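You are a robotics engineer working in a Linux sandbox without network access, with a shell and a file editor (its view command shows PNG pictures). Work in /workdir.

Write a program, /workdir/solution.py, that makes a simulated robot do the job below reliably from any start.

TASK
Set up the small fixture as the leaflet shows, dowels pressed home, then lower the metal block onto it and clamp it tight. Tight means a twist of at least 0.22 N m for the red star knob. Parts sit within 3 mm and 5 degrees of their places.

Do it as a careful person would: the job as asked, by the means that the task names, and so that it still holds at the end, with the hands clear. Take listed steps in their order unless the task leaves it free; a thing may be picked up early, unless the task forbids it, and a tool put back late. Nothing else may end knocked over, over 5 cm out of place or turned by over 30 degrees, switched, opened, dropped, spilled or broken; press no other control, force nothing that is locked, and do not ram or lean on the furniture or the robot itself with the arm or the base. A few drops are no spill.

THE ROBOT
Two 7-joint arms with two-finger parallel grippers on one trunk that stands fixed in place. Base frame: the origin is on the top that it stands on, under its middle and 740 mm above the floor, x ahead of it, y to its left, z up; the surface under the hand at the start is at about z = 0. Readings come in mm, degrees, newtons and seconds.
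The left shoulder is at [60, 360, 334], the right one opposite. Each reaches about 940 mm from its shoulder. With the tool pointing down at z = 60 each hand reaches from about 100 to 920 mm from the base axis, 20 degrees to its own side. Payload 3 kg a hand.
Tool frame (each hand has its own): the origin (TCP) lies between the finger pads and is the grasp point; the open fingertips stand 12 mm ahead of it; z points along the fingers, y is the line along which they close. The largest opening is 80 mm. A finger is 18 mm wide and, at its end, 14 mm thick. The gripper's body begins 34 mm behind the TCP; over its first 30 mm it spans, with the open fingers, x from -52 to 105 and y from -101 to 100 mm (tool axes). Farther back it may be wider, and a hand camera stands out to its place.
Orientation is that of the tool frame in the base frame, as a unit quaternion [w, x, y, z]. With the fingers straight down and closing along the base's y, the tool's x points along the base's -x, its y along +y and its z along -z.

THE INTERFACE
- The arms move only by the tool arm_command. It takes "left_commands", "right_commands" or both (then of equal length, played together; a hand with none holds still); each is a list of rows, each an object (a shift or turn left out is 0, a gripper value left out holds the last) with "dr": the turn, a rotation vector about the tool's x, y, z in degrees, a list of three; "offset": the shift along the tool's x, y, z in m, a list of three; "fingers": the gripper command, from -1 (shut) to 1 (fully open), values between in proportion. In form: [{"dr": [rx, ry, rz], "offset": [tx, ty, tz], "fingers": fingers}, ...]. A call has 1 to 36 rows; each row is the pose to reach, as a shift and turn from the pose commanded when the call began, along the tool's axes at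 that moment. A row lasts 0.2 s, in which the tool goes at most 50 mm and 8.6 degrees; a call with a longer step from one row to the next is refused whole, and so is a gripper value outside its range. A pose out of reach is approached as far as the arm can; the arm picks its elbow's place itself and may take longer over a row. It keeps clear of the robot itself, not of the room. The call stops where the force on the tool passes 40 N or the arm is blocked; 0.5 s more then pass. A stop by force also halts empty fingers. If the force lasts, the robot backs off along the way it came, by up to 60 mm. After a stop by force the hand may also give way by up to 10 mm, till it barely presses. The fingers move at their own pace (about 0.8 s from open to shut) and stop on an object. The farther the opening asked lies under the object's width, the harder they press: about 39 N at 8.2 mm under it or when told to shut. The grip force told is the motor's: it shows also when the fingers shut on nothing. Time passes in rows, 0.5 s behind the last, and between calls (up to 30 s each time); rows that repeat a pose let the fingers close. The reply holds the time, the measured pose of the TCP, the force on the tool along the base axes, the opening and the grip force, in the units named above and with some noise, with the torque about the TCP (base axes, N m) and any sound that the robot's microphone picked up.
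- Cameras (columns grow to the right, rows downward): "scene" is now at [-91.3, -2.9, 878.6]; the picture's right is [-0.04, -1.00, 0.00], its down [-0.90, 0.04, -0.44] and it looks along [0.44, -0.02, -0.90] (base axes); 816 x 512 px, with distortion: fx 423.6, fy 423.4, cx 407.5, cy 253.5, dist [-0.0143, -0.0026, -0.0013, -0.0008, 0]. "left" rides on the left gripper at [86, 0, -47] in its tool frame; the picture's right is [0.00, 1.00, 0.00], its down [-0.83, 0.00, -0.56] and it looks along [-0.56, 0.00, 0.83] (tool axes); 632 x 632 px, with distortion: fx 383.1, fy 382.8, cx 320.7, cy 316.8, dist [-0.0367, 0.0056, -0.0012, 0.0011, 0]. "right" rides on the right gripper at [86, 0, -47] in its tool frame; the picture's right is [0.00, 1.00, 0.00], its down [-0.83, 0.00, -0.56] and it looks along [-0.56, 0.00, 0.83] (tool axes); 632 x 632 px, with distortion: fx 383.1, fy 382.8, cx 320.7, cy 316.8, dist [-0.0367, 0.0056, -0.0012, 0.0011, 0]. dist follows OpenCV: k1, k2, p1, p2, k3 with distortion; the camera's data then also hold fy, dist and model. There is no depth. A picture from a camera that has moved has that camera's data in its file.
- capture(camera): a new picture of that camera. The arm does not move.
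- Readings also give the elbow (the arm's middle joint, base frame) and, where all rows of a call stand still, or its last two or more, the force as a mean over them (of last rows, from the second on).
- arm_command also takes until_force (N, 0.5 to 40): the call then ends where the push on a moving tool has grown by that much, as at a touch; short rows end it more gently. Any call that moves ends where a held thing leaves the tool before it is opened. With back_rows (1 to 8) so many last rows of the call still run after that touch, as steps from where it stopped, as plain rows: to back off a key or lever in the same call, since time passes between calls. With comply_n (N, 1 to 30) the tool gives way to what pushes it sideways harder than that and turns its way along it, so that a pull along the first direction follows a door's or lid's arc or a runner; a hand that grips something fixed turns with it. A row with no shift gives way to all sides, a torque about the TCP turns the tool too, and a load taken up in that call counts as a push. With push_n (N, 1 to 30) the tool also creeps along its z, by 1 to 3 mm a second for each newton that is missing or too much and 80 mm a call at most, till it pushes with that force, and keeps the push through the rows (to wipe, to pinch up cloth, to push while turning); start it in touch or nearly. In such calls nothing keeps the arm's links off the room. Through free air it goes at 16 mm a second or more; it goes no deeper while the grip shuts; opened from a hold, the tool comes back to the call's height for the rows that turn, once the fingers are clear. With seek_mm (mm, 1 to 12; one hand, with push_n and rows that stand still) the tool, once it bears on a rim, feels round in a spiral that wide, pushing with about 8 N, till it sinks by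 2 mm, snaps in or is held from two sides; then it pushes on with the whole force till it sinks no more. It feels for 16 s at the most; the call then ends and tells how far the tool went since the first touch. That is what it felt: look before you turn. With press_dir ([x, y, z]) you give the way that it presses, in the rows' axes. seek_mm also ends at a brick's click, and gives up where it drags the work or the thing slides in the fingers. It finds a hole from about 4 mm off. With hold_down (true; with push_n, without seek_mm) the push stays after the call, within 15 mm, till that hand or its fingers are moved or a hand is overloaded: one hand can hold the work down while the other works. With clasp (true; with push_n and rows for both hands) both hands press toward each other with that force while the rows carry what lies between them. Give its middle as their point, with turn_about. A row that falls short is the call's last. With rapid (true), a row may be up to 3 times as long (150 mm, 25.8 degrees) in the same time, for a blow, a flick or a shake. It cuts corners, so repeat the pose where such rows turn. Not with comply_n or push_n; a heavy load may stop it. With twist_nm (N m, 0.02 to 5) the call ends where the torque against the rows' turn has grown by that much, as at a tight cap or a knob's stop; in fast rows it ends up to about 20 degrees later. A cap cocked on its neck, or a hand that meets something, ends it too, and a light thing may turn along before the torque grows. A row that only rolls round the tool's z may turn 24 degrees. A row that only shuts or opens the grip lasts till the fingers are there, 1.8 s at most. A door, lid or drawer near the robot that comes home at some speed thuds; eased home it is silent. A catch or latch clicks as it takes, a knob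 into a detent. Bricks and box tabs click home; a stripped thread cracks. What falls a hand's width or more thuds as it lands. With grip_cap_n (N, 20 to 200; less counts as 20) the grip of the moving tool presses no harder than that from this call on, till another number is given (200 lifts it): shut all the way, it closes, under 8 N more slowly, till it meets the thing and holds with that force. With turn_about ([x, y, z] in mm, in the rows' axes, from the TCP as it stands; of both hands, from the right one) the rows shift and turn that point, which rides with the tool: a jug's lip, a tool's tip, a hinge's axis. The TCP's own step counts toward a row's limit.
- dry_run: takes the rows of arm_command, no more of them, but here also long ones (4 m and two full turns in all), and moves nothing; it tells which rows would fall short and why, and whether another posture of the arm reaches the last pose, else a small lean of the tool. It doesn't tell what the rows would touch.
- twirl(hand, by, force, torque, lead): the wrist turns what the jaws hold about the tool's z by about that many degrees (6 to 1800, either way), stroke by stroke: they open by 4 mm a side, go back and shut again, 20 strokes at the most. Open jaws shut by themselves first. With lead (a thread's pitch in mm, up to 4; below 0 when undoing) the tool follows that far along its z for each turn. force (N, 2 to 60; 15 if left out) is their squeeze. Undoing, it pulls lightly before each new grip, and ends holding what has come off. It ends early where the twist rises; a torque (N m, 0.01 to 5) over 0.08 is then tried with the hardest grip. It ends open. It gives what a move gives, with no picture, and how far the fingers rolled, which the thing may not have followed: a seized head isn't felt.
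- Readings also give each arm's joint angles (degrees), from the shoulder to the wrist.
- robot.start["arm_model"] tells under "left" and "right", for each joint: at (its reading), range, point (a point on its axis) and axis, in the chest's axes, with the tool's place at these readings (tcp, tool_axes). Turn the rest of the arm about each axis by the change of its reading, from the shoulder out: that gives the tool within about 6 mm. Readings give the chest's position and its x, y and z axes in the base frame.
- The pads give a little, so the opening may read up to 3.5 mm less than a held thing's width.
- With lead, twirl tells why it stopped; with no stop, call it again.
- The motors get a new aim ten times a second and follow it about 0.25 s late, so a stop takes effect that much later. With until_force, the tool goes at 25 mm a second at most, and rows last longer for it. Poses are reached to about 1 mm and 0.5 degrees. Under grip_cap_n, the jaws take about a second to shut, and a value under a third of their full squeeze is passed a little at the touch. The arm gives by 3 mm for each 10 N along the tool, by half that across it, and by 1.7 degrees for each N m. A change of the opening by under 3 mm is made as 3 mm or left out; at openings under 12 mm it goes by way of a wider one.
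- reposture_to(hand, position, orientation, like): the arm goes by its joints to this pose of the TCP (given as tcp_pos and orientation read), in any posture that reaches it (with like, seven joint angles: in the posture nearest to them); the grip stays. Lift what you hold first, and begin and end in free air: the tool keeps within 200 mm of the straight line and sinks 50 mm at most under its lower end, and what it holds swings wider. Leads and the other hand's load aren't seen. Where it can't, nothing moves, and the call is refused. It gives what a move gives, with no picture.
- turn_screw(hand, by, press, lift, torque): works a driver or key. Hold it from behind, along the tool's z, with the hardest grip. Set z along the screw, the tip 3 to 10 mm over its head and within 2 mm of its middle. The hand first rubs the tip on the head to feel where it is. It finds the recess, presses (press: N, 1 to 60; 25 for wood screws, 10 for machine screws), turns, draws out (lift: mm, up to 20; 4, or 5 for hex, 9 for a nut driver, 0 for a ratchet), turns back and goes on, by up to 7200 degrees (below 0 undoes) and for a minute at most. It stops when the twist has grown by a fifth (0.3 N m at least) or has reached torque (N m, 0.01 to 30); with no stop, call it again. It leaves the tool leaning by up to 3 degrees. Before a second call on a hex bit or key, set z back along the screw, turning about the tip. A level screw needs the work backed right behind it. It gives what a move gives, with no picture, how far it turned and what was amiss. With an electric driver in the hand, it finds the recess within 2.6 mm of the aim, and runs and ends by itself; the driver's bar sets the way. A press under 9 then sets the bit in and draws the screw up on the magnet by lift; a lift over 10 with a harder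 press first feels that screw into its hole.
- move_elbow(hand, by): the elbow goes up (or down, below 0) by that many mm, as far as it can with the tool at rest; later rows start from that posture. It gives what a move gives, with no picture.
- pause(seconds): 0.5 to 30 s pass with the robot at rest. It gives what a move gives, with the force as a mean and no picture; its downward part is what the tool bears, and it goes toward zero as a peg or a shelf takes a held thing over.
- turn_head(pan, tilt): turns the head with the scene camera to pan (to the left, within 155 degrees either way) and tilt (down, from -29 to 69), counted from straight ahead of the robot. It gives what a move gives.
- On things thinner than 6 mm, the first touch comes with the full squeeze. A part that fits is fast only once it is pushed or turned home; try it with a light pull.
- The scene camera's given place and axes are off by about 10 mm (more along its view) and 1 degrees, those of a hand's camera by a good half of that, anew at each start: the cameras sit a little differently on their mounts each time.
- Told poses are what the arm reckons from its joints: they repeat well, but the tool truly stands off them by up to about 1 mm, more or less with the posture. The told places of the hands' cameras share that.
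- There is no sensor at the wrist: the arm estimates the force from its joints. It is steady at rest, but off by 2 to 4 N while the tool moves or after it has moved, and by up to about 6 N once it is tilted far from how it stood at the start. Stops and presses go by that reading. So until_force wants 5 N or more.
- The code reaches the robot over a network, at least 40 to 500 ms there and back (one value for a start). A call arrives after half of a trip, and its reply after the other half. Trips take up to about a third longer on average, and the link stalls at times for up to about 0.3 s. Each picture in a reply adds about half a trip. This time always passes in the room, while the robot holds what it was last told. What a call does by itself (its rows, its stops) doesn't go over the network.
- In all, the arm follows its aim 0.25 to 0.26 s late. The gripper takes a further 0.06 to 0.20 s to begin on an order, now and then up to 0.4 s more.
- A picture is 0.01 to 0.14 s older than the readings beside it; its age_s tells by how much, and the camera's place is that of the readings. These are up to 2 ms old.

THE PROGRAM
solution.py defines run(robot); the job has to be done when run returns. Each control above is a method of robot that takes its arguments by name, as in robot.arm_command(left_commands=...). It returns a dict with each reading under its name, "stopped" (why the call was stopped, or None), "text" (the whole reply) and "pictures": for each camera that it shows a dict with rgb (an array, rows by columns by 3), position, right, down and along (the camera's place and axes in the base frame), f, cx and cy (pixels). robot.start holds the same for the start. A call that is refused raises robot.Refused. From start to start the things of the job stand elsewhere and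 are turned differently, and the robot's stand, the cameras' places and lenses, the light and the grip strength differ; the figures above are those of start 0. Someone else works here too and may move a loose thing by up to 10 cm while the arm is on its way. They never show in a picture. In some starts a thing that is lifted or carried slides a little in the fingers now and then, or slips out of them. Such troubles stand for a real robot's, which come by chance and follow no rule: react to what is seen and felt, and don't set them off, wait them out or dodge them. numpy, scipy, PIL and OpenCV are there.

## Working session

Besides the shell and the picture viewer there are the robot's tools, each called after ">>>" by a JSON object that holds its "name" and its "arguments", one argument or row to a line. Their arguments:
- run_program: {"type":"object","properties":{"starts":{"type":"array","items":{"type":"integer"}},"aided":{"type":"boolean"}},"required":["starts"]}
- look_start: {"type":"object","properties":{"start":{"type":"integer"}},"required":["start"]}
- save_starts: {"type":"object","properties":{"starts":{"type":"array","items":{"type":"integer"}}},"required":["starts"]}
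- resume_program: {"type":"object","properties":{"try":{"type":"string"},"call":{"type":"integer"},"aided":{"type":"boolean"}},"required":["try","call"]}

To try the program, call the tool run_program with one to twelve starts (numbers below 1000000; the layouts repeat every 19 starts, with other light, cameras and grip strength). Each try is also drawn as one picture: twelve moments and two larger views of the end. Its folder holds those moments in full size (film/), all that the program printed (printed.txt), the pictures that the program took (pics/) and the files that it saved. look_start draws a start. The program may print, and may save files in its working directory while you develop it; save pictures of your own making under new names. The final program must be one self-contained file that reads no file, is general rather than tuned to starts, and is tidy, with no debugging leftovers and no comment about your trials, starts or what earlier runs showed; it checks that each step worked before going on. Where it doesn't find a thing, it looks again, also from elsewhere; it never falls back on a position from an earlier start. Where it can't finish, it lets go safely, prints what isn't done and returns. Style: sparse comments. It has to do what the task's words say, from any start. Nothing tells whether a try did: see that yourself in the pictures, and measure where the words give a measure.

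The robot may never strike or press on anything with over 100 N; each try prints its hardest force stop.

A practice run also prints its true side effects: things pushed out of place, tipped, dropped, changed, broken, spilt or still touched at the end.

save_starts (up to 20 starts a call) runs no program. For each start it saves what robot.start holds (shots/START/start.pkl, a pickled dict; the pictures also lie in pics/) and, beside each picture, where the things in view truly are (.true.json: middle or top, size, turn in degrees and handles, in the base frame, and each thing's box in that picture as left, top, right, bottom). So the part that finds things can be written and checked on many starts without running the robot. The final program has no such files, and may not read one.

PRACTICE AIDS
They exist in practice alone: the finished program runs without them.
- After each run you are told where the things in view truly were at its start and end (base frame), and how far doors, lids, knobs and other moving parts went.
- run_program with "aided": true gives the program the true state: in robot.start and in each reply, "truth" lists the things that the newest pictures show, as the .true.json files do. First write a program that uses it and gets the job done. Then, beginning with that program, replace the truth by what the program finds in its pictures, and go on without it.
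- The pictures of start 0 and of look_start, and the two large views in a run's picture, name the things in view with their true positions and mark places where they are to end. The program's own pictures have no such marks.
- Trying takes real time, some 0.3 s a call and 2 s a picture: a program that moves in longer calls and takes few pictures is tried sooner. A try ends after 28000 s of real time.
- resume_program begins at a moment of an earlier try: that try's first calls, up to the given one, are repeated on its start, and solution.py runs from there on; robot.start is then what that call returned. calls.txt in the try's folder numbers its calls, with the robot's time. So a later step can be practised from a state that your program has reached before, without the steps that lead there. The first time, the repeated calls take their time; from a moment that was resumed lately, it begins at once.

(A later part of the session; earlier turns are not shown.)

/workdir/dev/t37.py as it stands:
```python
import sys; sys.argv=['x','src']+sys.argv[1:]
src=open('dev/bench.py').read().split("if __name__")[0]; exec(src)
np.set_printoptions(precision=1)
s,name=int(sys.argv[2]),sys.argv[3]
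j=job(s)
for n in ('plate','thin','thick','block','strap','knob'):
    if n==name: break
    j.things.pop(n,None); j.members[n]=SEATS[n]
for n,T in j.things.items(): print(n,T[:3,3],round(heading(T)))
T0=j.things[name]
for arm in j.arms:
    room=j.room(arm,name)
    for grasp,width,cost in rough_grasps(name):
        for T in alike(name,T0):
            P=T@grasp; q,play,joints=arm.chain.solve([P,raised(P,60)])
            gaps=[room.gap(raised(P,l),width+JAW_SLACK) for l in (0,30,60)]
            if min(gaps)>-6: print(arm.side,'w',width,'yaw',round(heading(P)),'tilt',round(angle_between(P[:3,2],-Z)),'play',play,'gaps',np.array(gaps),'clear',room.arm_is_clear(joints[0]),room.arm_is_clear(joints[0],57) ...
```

```bash
cd /workdir && python3 dev/t37.py 0 strap | awk '{print}' | head -70; ls runs/034_start57/pics | head -50 | tail -22
```

```text
fixture [325.   0.   0.] 0
strap [477.  22.   6.] -81
knob [ 366.  -382.    11.5] 159
holder [415. 220.   8.] 0
leaflet [545.  -73.7   0. ] 2
left w 24 yaw 99 tilt 20 play [3.  7.7] gaps [-5.2  6.8 15.8] clear True True
left w 39 yaw -106 tilt 0 play [17.3 23.1] gaps [-4.6  4.3 17.9] clear False True
left w 48 yaw -41 tilt 20 play [49.7 54.2] gaps [-3.3  7.6 12.5] clear True True
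left w 48 yaw -41 tilt 20 play [48.2 52.8] gaps [-2.8  0.6  0.3] clear True True
left w 48 yaw -41 tilt 20 play [51.3 55.7] gaps [-3.6  6.2 20.9] clear True True
left w 48 yaw -121 tilt 0 play [17.2 23.1] gaps [-0.9  7.4  7.4] clear False True
left w 39 yaw 74 tilt 0 play [8.  1.8] gaps [-4.6  4.3 17.9] clear False True
left w 48 yaw 59 tilt 0 play [12.3 10.6] gaps [-0.9  6.3  6.3] clear False True
right w 24 yaw 99 tilt 20 play [51.4 55.9] gaps [-5.2  6.8 15.8] clear True True
right w 39 yaw -106 tilt 0 play [26.3 22.8] gaps [-4.6  4.3 17.9] clear False True
right w 48 yaw -41 tilt 20 play [24.5 30. ] gaps [-3.3  7.6 12.5] clear True True
right w 48 yaw -41 tilt 20 play [24.8 30.2] gaps [-2.8  0.6  0.3] clear True True
right w 48 yaw -41 tilt 20 play [24.2 29.9] gaps [-3.6  6.2 20.9] clear True True
right w 48 yaw -121 tilt 0 play [24.  28.9] gaps [-0.9  7.4  7.4] clear False True
right w 39 yaw 74 tilt 0 play [23.6 28.7] gaps [-4.6  4.3 17.9] clear False True
right w 48 yaw 59 tilt 0 play [23.6 28.7] gaps [-0.9  6.3  6.3] clear False True
081_right.json
081_right.png
086_right.json
086_right.png
093_right.json
093_right.png
101_right.json
101_right.png
106_scene.json
106_scene.png
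112_left.json
112_left.png
124_right.json
124_right.png
128_right.json
128_right.png
134_right.json
134_right.png
142_right.json
142_right.png
173_scene.json
173_scene.png
```

```bash
cd /workdir; ls; ls src dev; wc -l src/*.py; cat dev/mk.sh; cat dev/debug.py
```

```text
dev
pics
runs
shots
solution.py
src
start0
dev:
a.png
b.png
b1.txt
b2.txt
b_new.txt
b_old.txt
ba.py
ba2.py
ba3.py
ba_005_start0.pkl
ba_005_start2.pkl
base0.py
bench.py
c.png
debug.py
ed.py
exp1.py
exp10.py
exp2.py
exp2a.py
exp4.py
exp5.py
exp6.py
exp7.py
exp8.py
exp9.py
exp_common.py
geo.py
kin.py
lg.sh
lib.py
listtruth.py
m0.png
m12.png
m16.png
m4.png
m8.png
mk.sh
mont.py
ov.py
resume.txt
src_018
src_022
src_024
src_026
src_031b
sum.sh
sw.pkl
t1.py
t10.py
t11.py
t12.py
t13.py
t14.py
t15.py
t16.py
t17.py
t18.py
t19.py
t2.py
t20.py
t21.py
t22.py
t23.py
t24.py
t25.py
t26.py
t27.py
t28.py
t29.py
t3.py
t30.py
t31.py
t32.py
t33.py
t34.py
t35.py
t36.py
t37.py
t38.py
t39.py
t4.py
t40.py
t41.py
t5.py
t6.py
t7.py
t8.py
t9.py
vis.py

src:
1_geometry.py
2_camera.py
3_search.py
4_arm.py
5_plan.py
6_job.py
  289 src/1_geometry.py
  140 src/2_camera.py
  264 src/3_search.py
  205 src/4_arm.py
  239 src/5_plan.py
  714 src/6_job.py
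 1851 total
#!/bin/bash
cd /workdir; python3 - "$@" <<'PY'
import sys,glob
parts=[open(f).read().rstrip('\n')+'\n' for f in sorted(glob.glob('src/[1-9]_*.py'))+sys.argv[1:]]
open('solution.py','w').write('\n\n'.join(parts))
compile(open('solution.py').read(),'solution.py','exec')
PY
import pickle, time, functools
np.set_printoptions(suppress=True, precision=1, linewidth=200)
NAMES = {'pallet plate': 'plate', 'metal block': 'block', 'clamp strap': 'strap', 'thin dowel': 'thin', 'thick dowel': 'thick',
         'red star knob': 'knob', 'leaflet': 'leaflet', 'dowel holder': 'holder'}
DBG = dict(n=0, depth=0, job=None, stack=[], calls=0, clock=0)
_LOG = open('log.txt', 'w'); _print = print
def _log(*a): _print(' ' * DBG['depth'], *a, file=_LOG, flush=True)
def print(*a):
    _log('PRINT', *a)
    if str(a[0]).startswith(('Trouble', 'Not', 'Done')): _print(*a)
def _short(x):
    if isinstance(x, Arm): return x.side
    if isinstance(x, np.ndarray) and x.shape == (4, 4): return f'<{x[:3, 3]} y{heading(x):.1f}>'
    if isinstance(x, np.ndarray) and x.shape == (3,): return str(x)
    if isinstance(x, tuple): return '(' + ', '.join(_short(y) for y in x) + ')'
    return str(x)[:40] if isinstance(x, (str, int, float, bool, type(None), np.floating)) else type(x).__name__
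class _Robot:
    def __init__(s, r): s.r = r; s.start = r.start; s.Refused = r.Refused
    def __getattr__(s, k):
        f = getattr(s.r, k)
        def g(**kw):
            DBG['calls'] += 1
            try: r = f(**kw)
            except s.Refused as e: _log('REFUSED', k, e); raise
            DBG['clock'] = r.get('clock', DBG['clock'])
            if k == 'dry_run':
                if 'fall short' in r['text']: _log('dry_run:', r['text'][:200].replace('\n', ' '))
            elif k == 'capture':
                DBG['n'] += 1; cam = kw['camera']; job = DBG['job']; arm = next((a for a in job.arms if a.side == cam), None)
                tag = [t for t in DBG['stack'] if t not in ('look_at',)][-1:]
                d = dict(pic=r['pictures'][cam], truth=r.get('truth'), things=dict(job.things), members=dict(job.members), shift=job.scene_shift)
                if arm: d.update(mount=arm.mount, tool=arm.pose, opening=arm.opening, fixture=arm.fixture, held=arm.held, grip=arm.grip)
                pickle.dump(d, open(f"{DBG['n']:03d}_{cam[0]}_{''.join(tag)}.pkl", 'wb'))
                t = [(t['centre'], t['yaw'], t['tilt']) for t in r.get('truth') or [] if NAMES.get(t['name']) == DBG.get('part')]
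                _log(f"pic {DBG['n']:03d} {cam} #{DBG['calls']}", *t)
            else:
                h = kw.get('hand') or ('left' if 'left_commands' in kw else 'right')
                extra = [l for l in r['text'].split('\n') if not l.startswith(('left_', 'right_', 'chest', 'head', 'clock', 'left joints', 'right joints', 'stops so far', 'hardest press'))]
                _log(f"#{DBG['calls']} t{DBG['clock']:.0f} {k[:6]} {h[0]}", np.array(r[h + '_tcp_pos']), 'f', np.array(r[h + '_contact_force']), 'o', r[h + '_gripper_width'], 'q', np.round(r[h + '_joint angles']).astype(int),
                     {a: b for a, b in kw.items() if not a.endswith('commands') and a not in ('hand', 'position', 'orientation', 'like')} or '', ' | '.join(extra)[:330].replace('; the commanded pose now lies on the row\'s line, as far along as the tool got', '').replace('the force on the tool changed by as much as was asked', 'TOUCH'))
            return r
        return g
def _trace(cls, names):
    for n in names.split():
        if not hasattr(cls, n): continue
        def wrap_(f, n=n):
            def g(self, *a, **k):
                if n == 'mount':
                    DBG['part'] = a[0]
                    state = dict(things=self.things, members=self.members, scene_shift=self.scene_shift, arms=[(x.mount, x.fixture) for x in self.arms], start={k: v for k, v in self.robot.start.items() if k != 'pictures'})
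                    pickle.dump(state, open(f"state_{a[0]}_{DBG['calls']}.st", 'wb'))
                _log('>', n, *map(_short, a[:3])); DBG['depth'] += 1; DBG['stack'].append(n)
                try:
                    r = f(self, *a, **k)
                    if r is not None and n not in ('look_at', 'go_to_best'): _log('=', r if n == 'survey' else _short(r))
                    if n == 'calibrate': _log(untwist(a[0].fixture), untwist(a[0].mount))
                    if n == 'inspect': _log(_short(self.things[a[0]]))
                    if n in ('pick', 'watch'): _log('grip', a[0].grip[:3, 3], a[0].grip[:3, 2] * 100)
                    return r
                finally: DBG['depth'] -= 1; DBG['stack'].pop()
            return g
        setattr(cls, n, wrap_(getattr(cls, n)))
_trace(Job, 'survey search calibrate inspect bring carry_off drag pick put_down let_go watch lower press mount recover tighten confirm locate hunt turn_over set_right')
_fit = fit
def fit(view, members, T, *a, **k):
    U, q = _fit(view, members, T, *a, **k)
    if DBG['stack'] and (DBG['stack'][-1] in ('pick',) or DBG['stack'][-1] == 'watch' and 'fixture' in members):
        _log('fit', '+'.join(members), U[:3, 3] - T[:3, 3], untwist(inv(T) @ U)[3:], 'q %.2f' % q, 'at', U[:3, 3])
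    return U, q
_best = Hunt.best
def _best2(self, seeds, leaning):
    T, q = _best(self, seeds, leaning); _log('PRINT best', leaning, _short(T), T is not None and T[2, :3] * 100, 'q %.2f' % q); return T, q
Hunt.best = _best2
_init = Job.__init__
def _init2(self, robot):
    DBG['job'] = self; _init(self, _Robot(robot))
Job.__init__ = _init2

_work = Job.work
def _work2(self):
    if self.robot.start['clock'] < 1: return _work(self)
    path = open('/workdir/dev/resume.txt').read().strip()
    st = pickle.load(open(path, 'rb'))
    self.things, self.members, self.scene_shift = st['things'], st['members'], st['scene_shift']
    for a, (m, f) in zip(self.arms, st['arms']): a.mount, a.fixture = m, f
    self.prepare = self.survey
    first = path.split('state_')[1].split('_')[0]
    global STEPS
    STEPS = {k: STEPS[k] for k in list(STEPS)[list(STEPS).index(first):]}
    _work(self)
Job.work = _work2
```

```bash
cd /workdir; cat src/1_*.py src/2_*.py
```

```text
"""Sets up the small fixture as its leaflet shows and clamps the metal block on it.

Lengths are in mm and angles in degrees. A pose is a 4 x 4 matrix in the base frame.
The fixture's frame lies on the table under the pallet's middle, with x toward the stud.
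"""
import contextlib
import itertools

import cv2
import numpy as np
from numpy.linalg import inv, norm
from scipy.spatial.transform import Rotation


class Trouble(Exception):
    """A step did not work."""


# ---------------------------------------------------------------- poses

X, Y, Z = np.eye(3)


def pose(at=(0, 0, 0), yaw=0, pitch=0, roll=0):
    T = np.eye(4)
    T[:3, :3] = Rotation.from_euler("ZYX", [yaw, pitch, roll], degrees=True).as_matrix()
    T[:3, 3] = at
    return T


def tool(at, yaw, pitch=0):
    """The tool pointing down; a positive pitch raises the side with the camera."""
    return pose(at, yaw, 180 + pitch)


def twist(v):
    T = np.eye(4)
    T[:3, :3] = cv2.Rodrigues(np.radians(np.asarray(v[3:6], float)))[0]
    T[:3, 3] = v[:3]
    return T


def untwist(T):
    return np.r_[T[:3, 3], Rotation.from_matrix(T[:3, :3]).as_rotvec(degrees=True)]


def shifted(T, by):
    T = T.copy()
    T[:3, 3] += by
    return T


def raised(T, height):
    return shifted(T, (0, 0, height))


def apply(T, points):
    return np.asarray(points, float) @ T[:3, :3].T + T[:3, 3]


def heading(T):
    """The turn about the vertical, told by the y axis."""
    return np.degrees(np.arctan2(-T[0, 1], T[1, 1]))


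def wrap(angle, period=360):
    return (angle + period / 2) % period - period / 2


def ramp(value, low, high):
    return np.clip((value - low) / (high - low), 0, 1)


def angle_between(a, b):
    return np.degrees(np.arccos(np.clip(a @ b / norm(a) / norm(b), -1, 1)))


# ---------------------------------------------------------------- shapes

FACE_FRAMES = {"+z": pose(), "-z": pose(pitch=180), "+x": pose(pitch=90), "-x": pose(pitch=-90),
               "+y": pose(roll=-90), "-y": pose(roll=90)}


def line(a, b, n, trim=0.06):
    """Samples of an edge: rows of point and direction."""
    a, b = np.array(a, float), np.array(b, float)
    t = np.linspace(trim, 1 - trim, n)[:, None]
    return np.c_[a + (b - a) * t, np.tile((b - a) / norm(b - a), (n, 1))]


def polygon(corners, step, trim=0.06):
    corners = np.array(corners, float)
    return np.vstack([line(a, b, max(2, int(norm(b - a) / step)), trim)
                      for a, b in zip(corners, np.roll(corners, -1, 0))])


def rectangle(x0, x1, y0, y1, z, step, trim=0.06):
    return polygon([(x0, y0, z), (x1, y0, z), (x1, y1, z), (x0, y1, z)], step, trim)


def circle(x, y, z, r, n=16):
    a = np.arange(n) * 2 * np.pi / n
    c, s = np.cos(a), np.sin(a)
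    return np.c_[x + r * c, y + r * s, np.full(n, z), -s, c, np.zeros(n)]


def on_face(face, *marks):
    """Marks drawn in a frame whose z looks out of a face: rows of point, direction and normal."""
    F, marks = FACE_FRAMES[face], np.vstack(marks)
    return np.c_[apply(F, marks[:, :3]), marks[:, 3:] @ F[:3, :3].T, np.tile(F[:3, 2], (len(marks), 1))]


def holes(face, height, found):
    return on_face(face, *(circle(x, y, height, r, max(16, int(2.5 * r))) for x, y, r in found))


def corners(half):
    return np.array(list(itertools.product((-1, 1), repeat=3))) * half


def chamfered(half, by):
    return np.vstack([corners(np.array(half) - by * (1 - np.eye(3)[k])) for k in range(3)])


def turned(*rings):
    return np.vstack([circle(0, 0, z, r, 32)[:, :3] for z, r in rings])


def lobed(*rings):
    a = np.radians(np.arange(0, 360, 6))
    return np.vstack([np.c_[np.c_[np.cos(a), np.sin(a)] * (r + 1.3 * np.cos(5 * a))[:, None], np.full(60, z)] for z, r in rings])


def box(x0, x1, y0, y1, z0, z1):
    return pose(((x0 + x1) / 2, (y0 + y1) / 2, (z0 + z1) / 2)), np.abs([x1 - x0, y1 - y0, z1 - z0]) / 2


def post(x, y, r, z0, z1):
    return box(x - r, x + r, y - r, y + r, z0, z1)


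def placed(T, boxes):
    return [(T @ B, half) for B, half in boxes]


def skin(boxes, step):
    """Points that cover the faces of boxes."""
    found = []
    for B, half in boxes:
        grid = np.stack(np.meshgrid(*[np.linspace(-h, h, int(2 * h / step) + 2) for h in half]), -1).reshape(-1, 3)
        found.append(apply(B, grid[(np.abs(grid) > half - 1e-6).any(1)]))
    return np.vstack(found)


def distance(points, boxes):
    """How far the nearest of the points is from the boxes; below zero inside."""
    least = np.inf
    if len(points):
        for B, half in boxes:
            out = np.abs((points - B[:3, 3]) @ B[:3, :3]) - half
            least = min(least, (norm(np.maximum(out, 0), axis=1) + np.minimum(out.max(1), 0)).min())
    return least


def hidden(eye, points, boxes, grow):
    """Which points lie behind one of the boxes, seen from the eye."""
    behind = np.zeros(len(points), bool)
    for B, half in boxes:
        start = (eye - B[:3, 3]) @ B[:3, :3]
        if (np.abs(start) < half + grow).all():
            continue
        way = (points - eye) @ B[:3, :3] + 1e-9
        a, b = (-half - grow - start) / way, (half + grow - start) / way
        enter, leave = np.minimum(a, b).max(1), np.maximum(a, b).min(1)
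        behind |= (enter < leave) & (enter < 1) & (leave > 0)
    return behind


class Shape:
    """Boxes for collisions, a convex hull for the outline, and marks on the faces."""

    def __init__(self, boxes, hull=None, marks=(), step=5):
        self.boxes, self.hull = boxes, hull
        self.marks = np.vstack([np.zeros((0, 9)), *marks])
        self.half = boxes[0][1]
        self.points = skin(boxes, step)


def solid(half):
    return [(np.eye(4), np.array(half, float))]


def dowel(r):
    return Shape(solid((r, r, 14)), turned((-14, r - 2), (-10, r), (10, r), (14, r - 2)),
                 [on_face(face, circle(0, 0, 14, r - 2, 24)) for face in ("+z", "-z")])


PINS = ((0, 66), (-16, -66), (16, -66))
POST_TOP, PIN_TOP, PALLET_TOP, BLOCK_TOP, STRAP_TOP, STUD_TOP = 50, 60.5, 68, 126, 138, 158.5
STUD_X, HEEL_X, DOWEL_Y = 62, 92, 33
PLATE_HOLES = [(x, y, 4.3) for x, y in PINS] + [(0, DOWEL_Y, 6.1), (0, -DOWEL_Y, 8.1)]
STRAP_HOLES = [(7, 0, 4.7), (37, 0, 4.3)]
LEAFLET_BOARD = pose((76, 0, 135), pitch=-60)

BLOCK_TOP_MARKS = on_face("+z", rectangle(-26.3, 26.3, -50.3, 50.3, 29, 4), rectangle(-17.1, 17.1, 21.1, 45.2, 29, 4, 0.25),
                          rectangle(-17.1, 17.1, -45.2, -21.1, 29, 4, 0.25))
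FRONT_HOLES = [(z, y, 4) for y in (-43, 43) for z in (20.5, -3.5)]
KNOB_TOP_MARKS = holes("+z", 11.5, [(0, 0, 9.2), (0, 0, 4.25)])

SHAPES = {
    "fixture": Shape([box(-45, 108, -98, 98, 0, 10), post(STUD_X, 0, 7, 10, 18), post(STUD_X, 0, 4, 18, STUD_TOP),
                      post(HEEL_X, 0, 8, 10, BLOCK_TOP), post(HEEL_X, 0, 4, BLOCK_TOP, 137)]
                     + [post(x, y, 8, 10, POST_TOP) for x, y in PINS]
                     + [post(x, y, 4, POST_TOP, PIN_TOP) for x, y in PINS],
                     marks=[on_face("+z", rectangle(-44.9, 108.1, -97.5, 97.9, 9.4, 5),
                                    rectangle(-40.1, -28.1, -34.8, 35.2, 9.4, 3, 0.2))]),
    "leaflet": Shape([(LEAFLET_BOARD, np.array([152, 212, 3.0])), box(10, 195, -210, 210, 0, 4)],
                     apply(LEAFLET_BOARD, corners((150, 208, 1))), step=8),
    "holder": Shape(solid((22, 55, 8)), chamfered((22, 55, 8), 1)),
    "plate": Shape(solid((28, 79, 9)), chamfered((28, 79, 9), 0.6), [holes("+z", 9, PLATE_HOLES), holes("-z", 9, PLATE_HOLES[:3])]),
    "thin": dowel(6),
    "thick": dowel(8),
    "block": Shape(solid((28, 52, 29)), chamfered((28, 52, 29), 1.7), [BLOCK_TOP_MARKS]),
    "strap": Shape(solid((49, 12, 6)), chamfered((49, 12, 6), 0.6),
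                   [holes("+z", 6, STRAP_HOLES), holes("-z", 6, np.multiply(STRAP_HOLES, (-1, 1, 1)))]),
    "knob": Shape(solid((19, 19, 11.5)), None, [KNOB_TOP_MARKS]),
    "whole block": Shape(solid((28, 52, 29)), chamfered((28, 52, 29), 1.7), [
        BLOCK_TOP_MARKS, holes("-z", 29, [(0, -DOWEL_Y, 8.5), (0, DOWEL_Y, 6.5)]),
        holes("-x", 28, FRONT_HOLES + [(5, -14, 10), (5, 15, 12)]), holes("+x", 28, [(-4.5, -14.5, 12), (-4.5, 14.5, 12)]),
        holes("+y", 52, [(0, -8, 11)]), holes("-y", 52, [(0, 8, 11)])]),
    "whole knob": Shape(solid((19, 19, 11.5)), lobed((-4, 16), (-2, 18), (9.5, 18), (11.5, 16)),
                        [KNOB_TOP_MARKS, holes("-z", 11.5, [(0, 0, 8.5), (0, 0, 4.25)])]),
}
DOWELS = ("thin", "thick")
ROUND = (*DOWELS, "knob")
SEATS = {
    "plate": pose((0, 0, POST_TOP + 9)),
    "thin": pose((0, DOWEL_Y, PALLET_TOP)),
    "thick": pose((0, -DOWEL_Y, PALLET_TOP)),
    "block": pose((0, 0, PALLET_TOP + 29)),
    "strap": pose((STUD_X - 7, 0, BLOCK_TOP + 6)),
    "knob": pose((STUD_X, 0, STRAP_TOP + 11.5)),
}

# The quarter turns that a part needs to lie right, with its x, y, +z or -z up.
QUARTER_TURNS = {"plate": (2, 1, 0, 2), "block": (2, 1, 0, 2), "strap": (1, 2, 0, 0), "knob": (1, 1, 0, 2),
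                 "thin": (0, 0, 1, 1), "thick": (0, 0, 1, 1)}

PALM = [box(-19, 19, -102, 102, -70, -34), box(-23, 23, -102, 102, -110, -70), box(-53, -19, -17, 17, -82, -44),
        box(72, 110, -15, 15, -82, -47), box(20, 75, -8, 8, -100, -66), box(-45, 45, -100, 100, -155, -106),
        box(-50, 50, -50, 50, -265, -155)]


def finger_boxes(opening):
    y = opening / 2
    return [b for s in (1, -1) for b in (box(-9, 9, s * y, s * (y + 14), -8, 12),
                                         box(-10.5, 10.5, s * (y + 7), s * (y + 25), -34, -8))]


def alone(name):
    return {name: np.eye(4)}


def whole(name):
    """The name of the shape that shows a part from all sides."""
    return "whole " + name if "whole " + name in SHAPES else name


def boxes_of(things):
    return [b for name, T in things.items() for b in placed(T, SHAPES[name].boxes)]


def lying(name, x, y, yaw):
    """The pose of a loose thing on the table."""
    if name in DOWELS:
        return pose((x, y, SHAPES[name].half[0]), yaw, 90)
    return pose((x, y, 0 if name in ("fixture", "leaflet") else SHAPES[name].half[2]), yaw)


def turns_left(name, up):
    """How many quarter turns a part needs to lie right when this direction in it points up."""
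    side = np.abs(up).argmax()
    return QUARTER_TURNS[name][side + (side == 2 and up[2] < 0)]


def lies_right(name, T):
    right = lying(name, 0, 0, 0)
    return (turns_left(name, T[2, :3]) == 0 and abs(T[2, 3] - right[2, 3]) < 3
            and abs(angle_between(T[:3, 2] * np.sign(T[2, 2] + 1e-9), Z) - angle_between(right[:3, 2], Z)) < 8)
# ---------------------------------------------------------------- pictures

class View:
    """A picture with its camera, whose told pose is corrected by `mount`."""

    def __init__(self, picture, mount=np.eye(4), cover=()):
        u, _, vt = np.linalg.svd(np.array([picture["right"], picture["down"], picture["along"]]).T)
        self.told = pose(picture["position"])
        self.told[:3, :3] = u @ vt
        self.pose = self.told @ mount
        self.focal = np.array([picture["f"], picture.get("fy", picture["f"])])
        self.centre = np.array([picture["cx"], picture["cy"]])
        self.lens = np.array(picture.get("dist", np.zeros(5)), float)
        self.image = cv2.GaussianBlur(picture["rgb"].astype(np.float32), (0, 0), 0.7)
        self.cover = list(cover)

    @property
    def eye(self):
        return self.pose[:3, 3]

    def project(self, points, camera=None):
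        camera = self.pose if camera is None else camera
        c = (np.asarray(points, float) - camera[:3, 3]) @ camera[:3, :3]
        depth = np.maximum(c[..., 2], 1)
        x, y = np.clip(c[..., 0] / depth, -1.6, 1.6), np.clip(c[..., 1] / depth, -1.6, 1.6)
        k1, k2, p1, p2, k3 = self.lens
        r = x * x + y * y
        g = 1 + r * (k1 + r * (k2 + r * k3))
        bent = np.stack([x * g + 2 * p1 * x * y + p2 * (r + 2 * x * x), y * g + p1 * (r + 2 * y * y) + 2 * p2 * x * y], -1)
        return bent * self.focal + self.centre

    def contains(self, uv, border=5):
        height, width = self.image.shape[:2]
        return (uv >= border).all(-1) & (uv[..., 0] < width - border) & (uv[..., 1] < height - border)

    def sample(self, uv, image=None):
        uv = uv.astype(np.float32)
        return cv2.remap(self.image if image is None else image, uv[..., 0], uv[..., 1], cv2.INTER_LINEAR,
                         borderMode=cv2.BORDER_REPLICATE)

    def colours(self, points):
        return self.sample(self.project(points)[None])[0]

    def find_edges(self, points, directions, reach):
        """The best edge within `reach` pixels across each sample: its place, normal and strength."""
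        uv = self.project(points)
        along = self.project(points + 0.1 * directions) - uv
        along /= norm(along, axis=1)[:, None] + 1e-12
        normal = np.c_[-along[:, 1], along[:, 0]]
        steps = np.arange(-reach - 1.5, reach + 1.6, 0.5)
        centres = uv[:, None] + normal[:, None] * steps[:, None]
        profile = np.mean([self.sample(centres + k * along[:, None]) for k in range(-2, 3)], 0)
        slope = norm(profile[:, 2:] - profile[:, :-2], axis=2)
        steps, inner = steps[1:-1], slope[:, 1:-1]
        score = inner * ((inner >= slope[:, :-2]) & (inner > slope[:, 2:])) * np.exp(-0.5 * (steps[1:-1] / reach) ** 2)
        rows, best = np.arange(len(uv)), score.argmax(1) + 1
        before, peak, after = (slope[rows, best + k] for k in (-1, 0, 1))
        offset = steps[best] + np.clip(0.25 * (before - after) / np.minimum(before - 2 * peak + after, -1e-6), -0.3, 0.3)
        return uv + normal * offset[:, None], normal, peak * (score.max(1) > 0)


def own_edges(view, shape, T):
    """Samples of the marks and the outline that a shape shows to the view."""
    eye = apply(inv(T), view.eye)
    sight = eye - shape.marks[:, :3]
    parts = [shape.marks[(sight * shape.marks[:, 6:]).sum(1) > 0.2 * norm(sight, axis=1), :6]]
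    if shape.hull is None:
        parts[0] = parts[0][~hidden(eye, parts[0][:, :3] + (0, 0, 3), shape.boxes[1:], 1.5)]
    elif ((apply(T, shape.hull) - view.eye) @ view.pose[:3, 2]).min() > 10:
        uv = view.project(apply(T, shape.hull))
        ring = cv2.convexHull(uv.astype(np.float32), returnPoints=False)[:, 0]
        for a, b in zip(ring, np.roll(ring, -1)) if len(ring) > 2 else ():
            n = min(40, int(norm(uv[a] - uv[b]) / 4) + 1)
            parts.append(line(shape.hull[a], shape.hull[b], n, 0.5 / n))
    return np.vstack(parts)


def visible_edges(view, members, T, boxes):
    """Edge samples that the view can see of a group: its members' names with their poses in it."""
    found = []
    for name, place in members.items():
        edges = own_edges(view, SHAPES[name], T @ place)
        edges = np.c_[apply(place, edges[:, :3]), edges[:, 3:] @ place[:3, :3].T]
        points = apply(T, edges[:, :3])
        others = boxes_of({other: T @ P for other, P in members.items() if other != name})
        found.append(edges[view.contains(view.project(points)) & ~hidden(view.eye, points, [*view.cover, *boxes, *others], 1.5)])
    return np.vstack(found)


def solve(misfit, x, spread, scale, rounds=3):
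    """Robust least squares for pixel misfits, with x held near zero by its spread."""
    hold = np.diag((0.5 * max(1, scale) / np.asarray(spread, float)) ** 2)
    for _ in range(rounds):
        r = misfit(x)
        J = np.stack([(misfit(x + 0.01 * e) - r) / 0.01 for e in np.eye(len(x))], 1)
        weighted = J.T * (0.2 / (1 + (r / scale) ** 2))
        x = x - np.linalg.solve(weighted @ J + hold, weighted @ r + hold @ x)
    return x


def match(view, members, T, boxes, reach):
    """Pairs a group's samples with edges. Gives the samples' count and a misfit function of pose and camera."""
    edges = visible_edges(view, members, T, boxes)
    if len(edges) < 8:
        return 0, lambda T, camera=None: np.zeros(0)
    found, normal, strength = view.find_edges(apply(T, edges[:, :3]), edges[:, 3:] @ T[:3, :3].T, reach)
    good = strength > 2.5
    points, found, normal = edges[good, :3], found[good], normal[good]
    return len(edges), lambda T, camera=None: ((view.project(apply(T, points), camera) - found) * normal).sum(1)


def fit(views, members, T, spread, boxes=(), reaches=(8, 5, 3, 2, 1.5), about=None):
    """Moves a pose, by `spread` in the frame `about`, onto the pictures' edges. Gives it and the share that fits."""
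    about = pose(T[:3, 3]) if about is None else about
    rest, x = inv(about) @ T, np.zeros(6)

    def misfit(x):
        return np.concatenate([pair(about @ twist(x) @ rest) for pair in pairs])

    for reach in reaches:
        counts, pairs = zip(*(match(view, members, about @ twist(x) @ rest, boxes, reach) for view in views))
        if not sum(counts):
            return T, 0.0
        x = solve(misfit, x, spread, max(0.5, reach / 3))
    return about @ twist(x) @ rest, float((np.abs(misfit(x)) < 1).sum() / sum(counts))


def calibrate(views, fixture, boxes):
    """The fixture's pose and the camera's true mount from views that were each fitted to the fixture alone."""
    spread = [30, 30, 0.3, 0.15, 0.15, 10, 10, 10, 20, 1.5, 1.5, 1.5]
    pairs = [match(view, alone("fixture"), own, boxes, 2)[1] for view, own in views]
    x = np.zeros(12)
    for scale in (10, 3, 1, 0.5):
        def misfit(x):
            return np.concatenate([pair(fixture @ twist(x), view.told @ twist(x[6:]))
                                   for pair, (view, _) in zip(pairs, views)])
        x = solve(misfit, x, spread, scale)
    return fixture @ twist(x), twist(x[6:]), float(np.median(np.abs(misfit(x))))
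```

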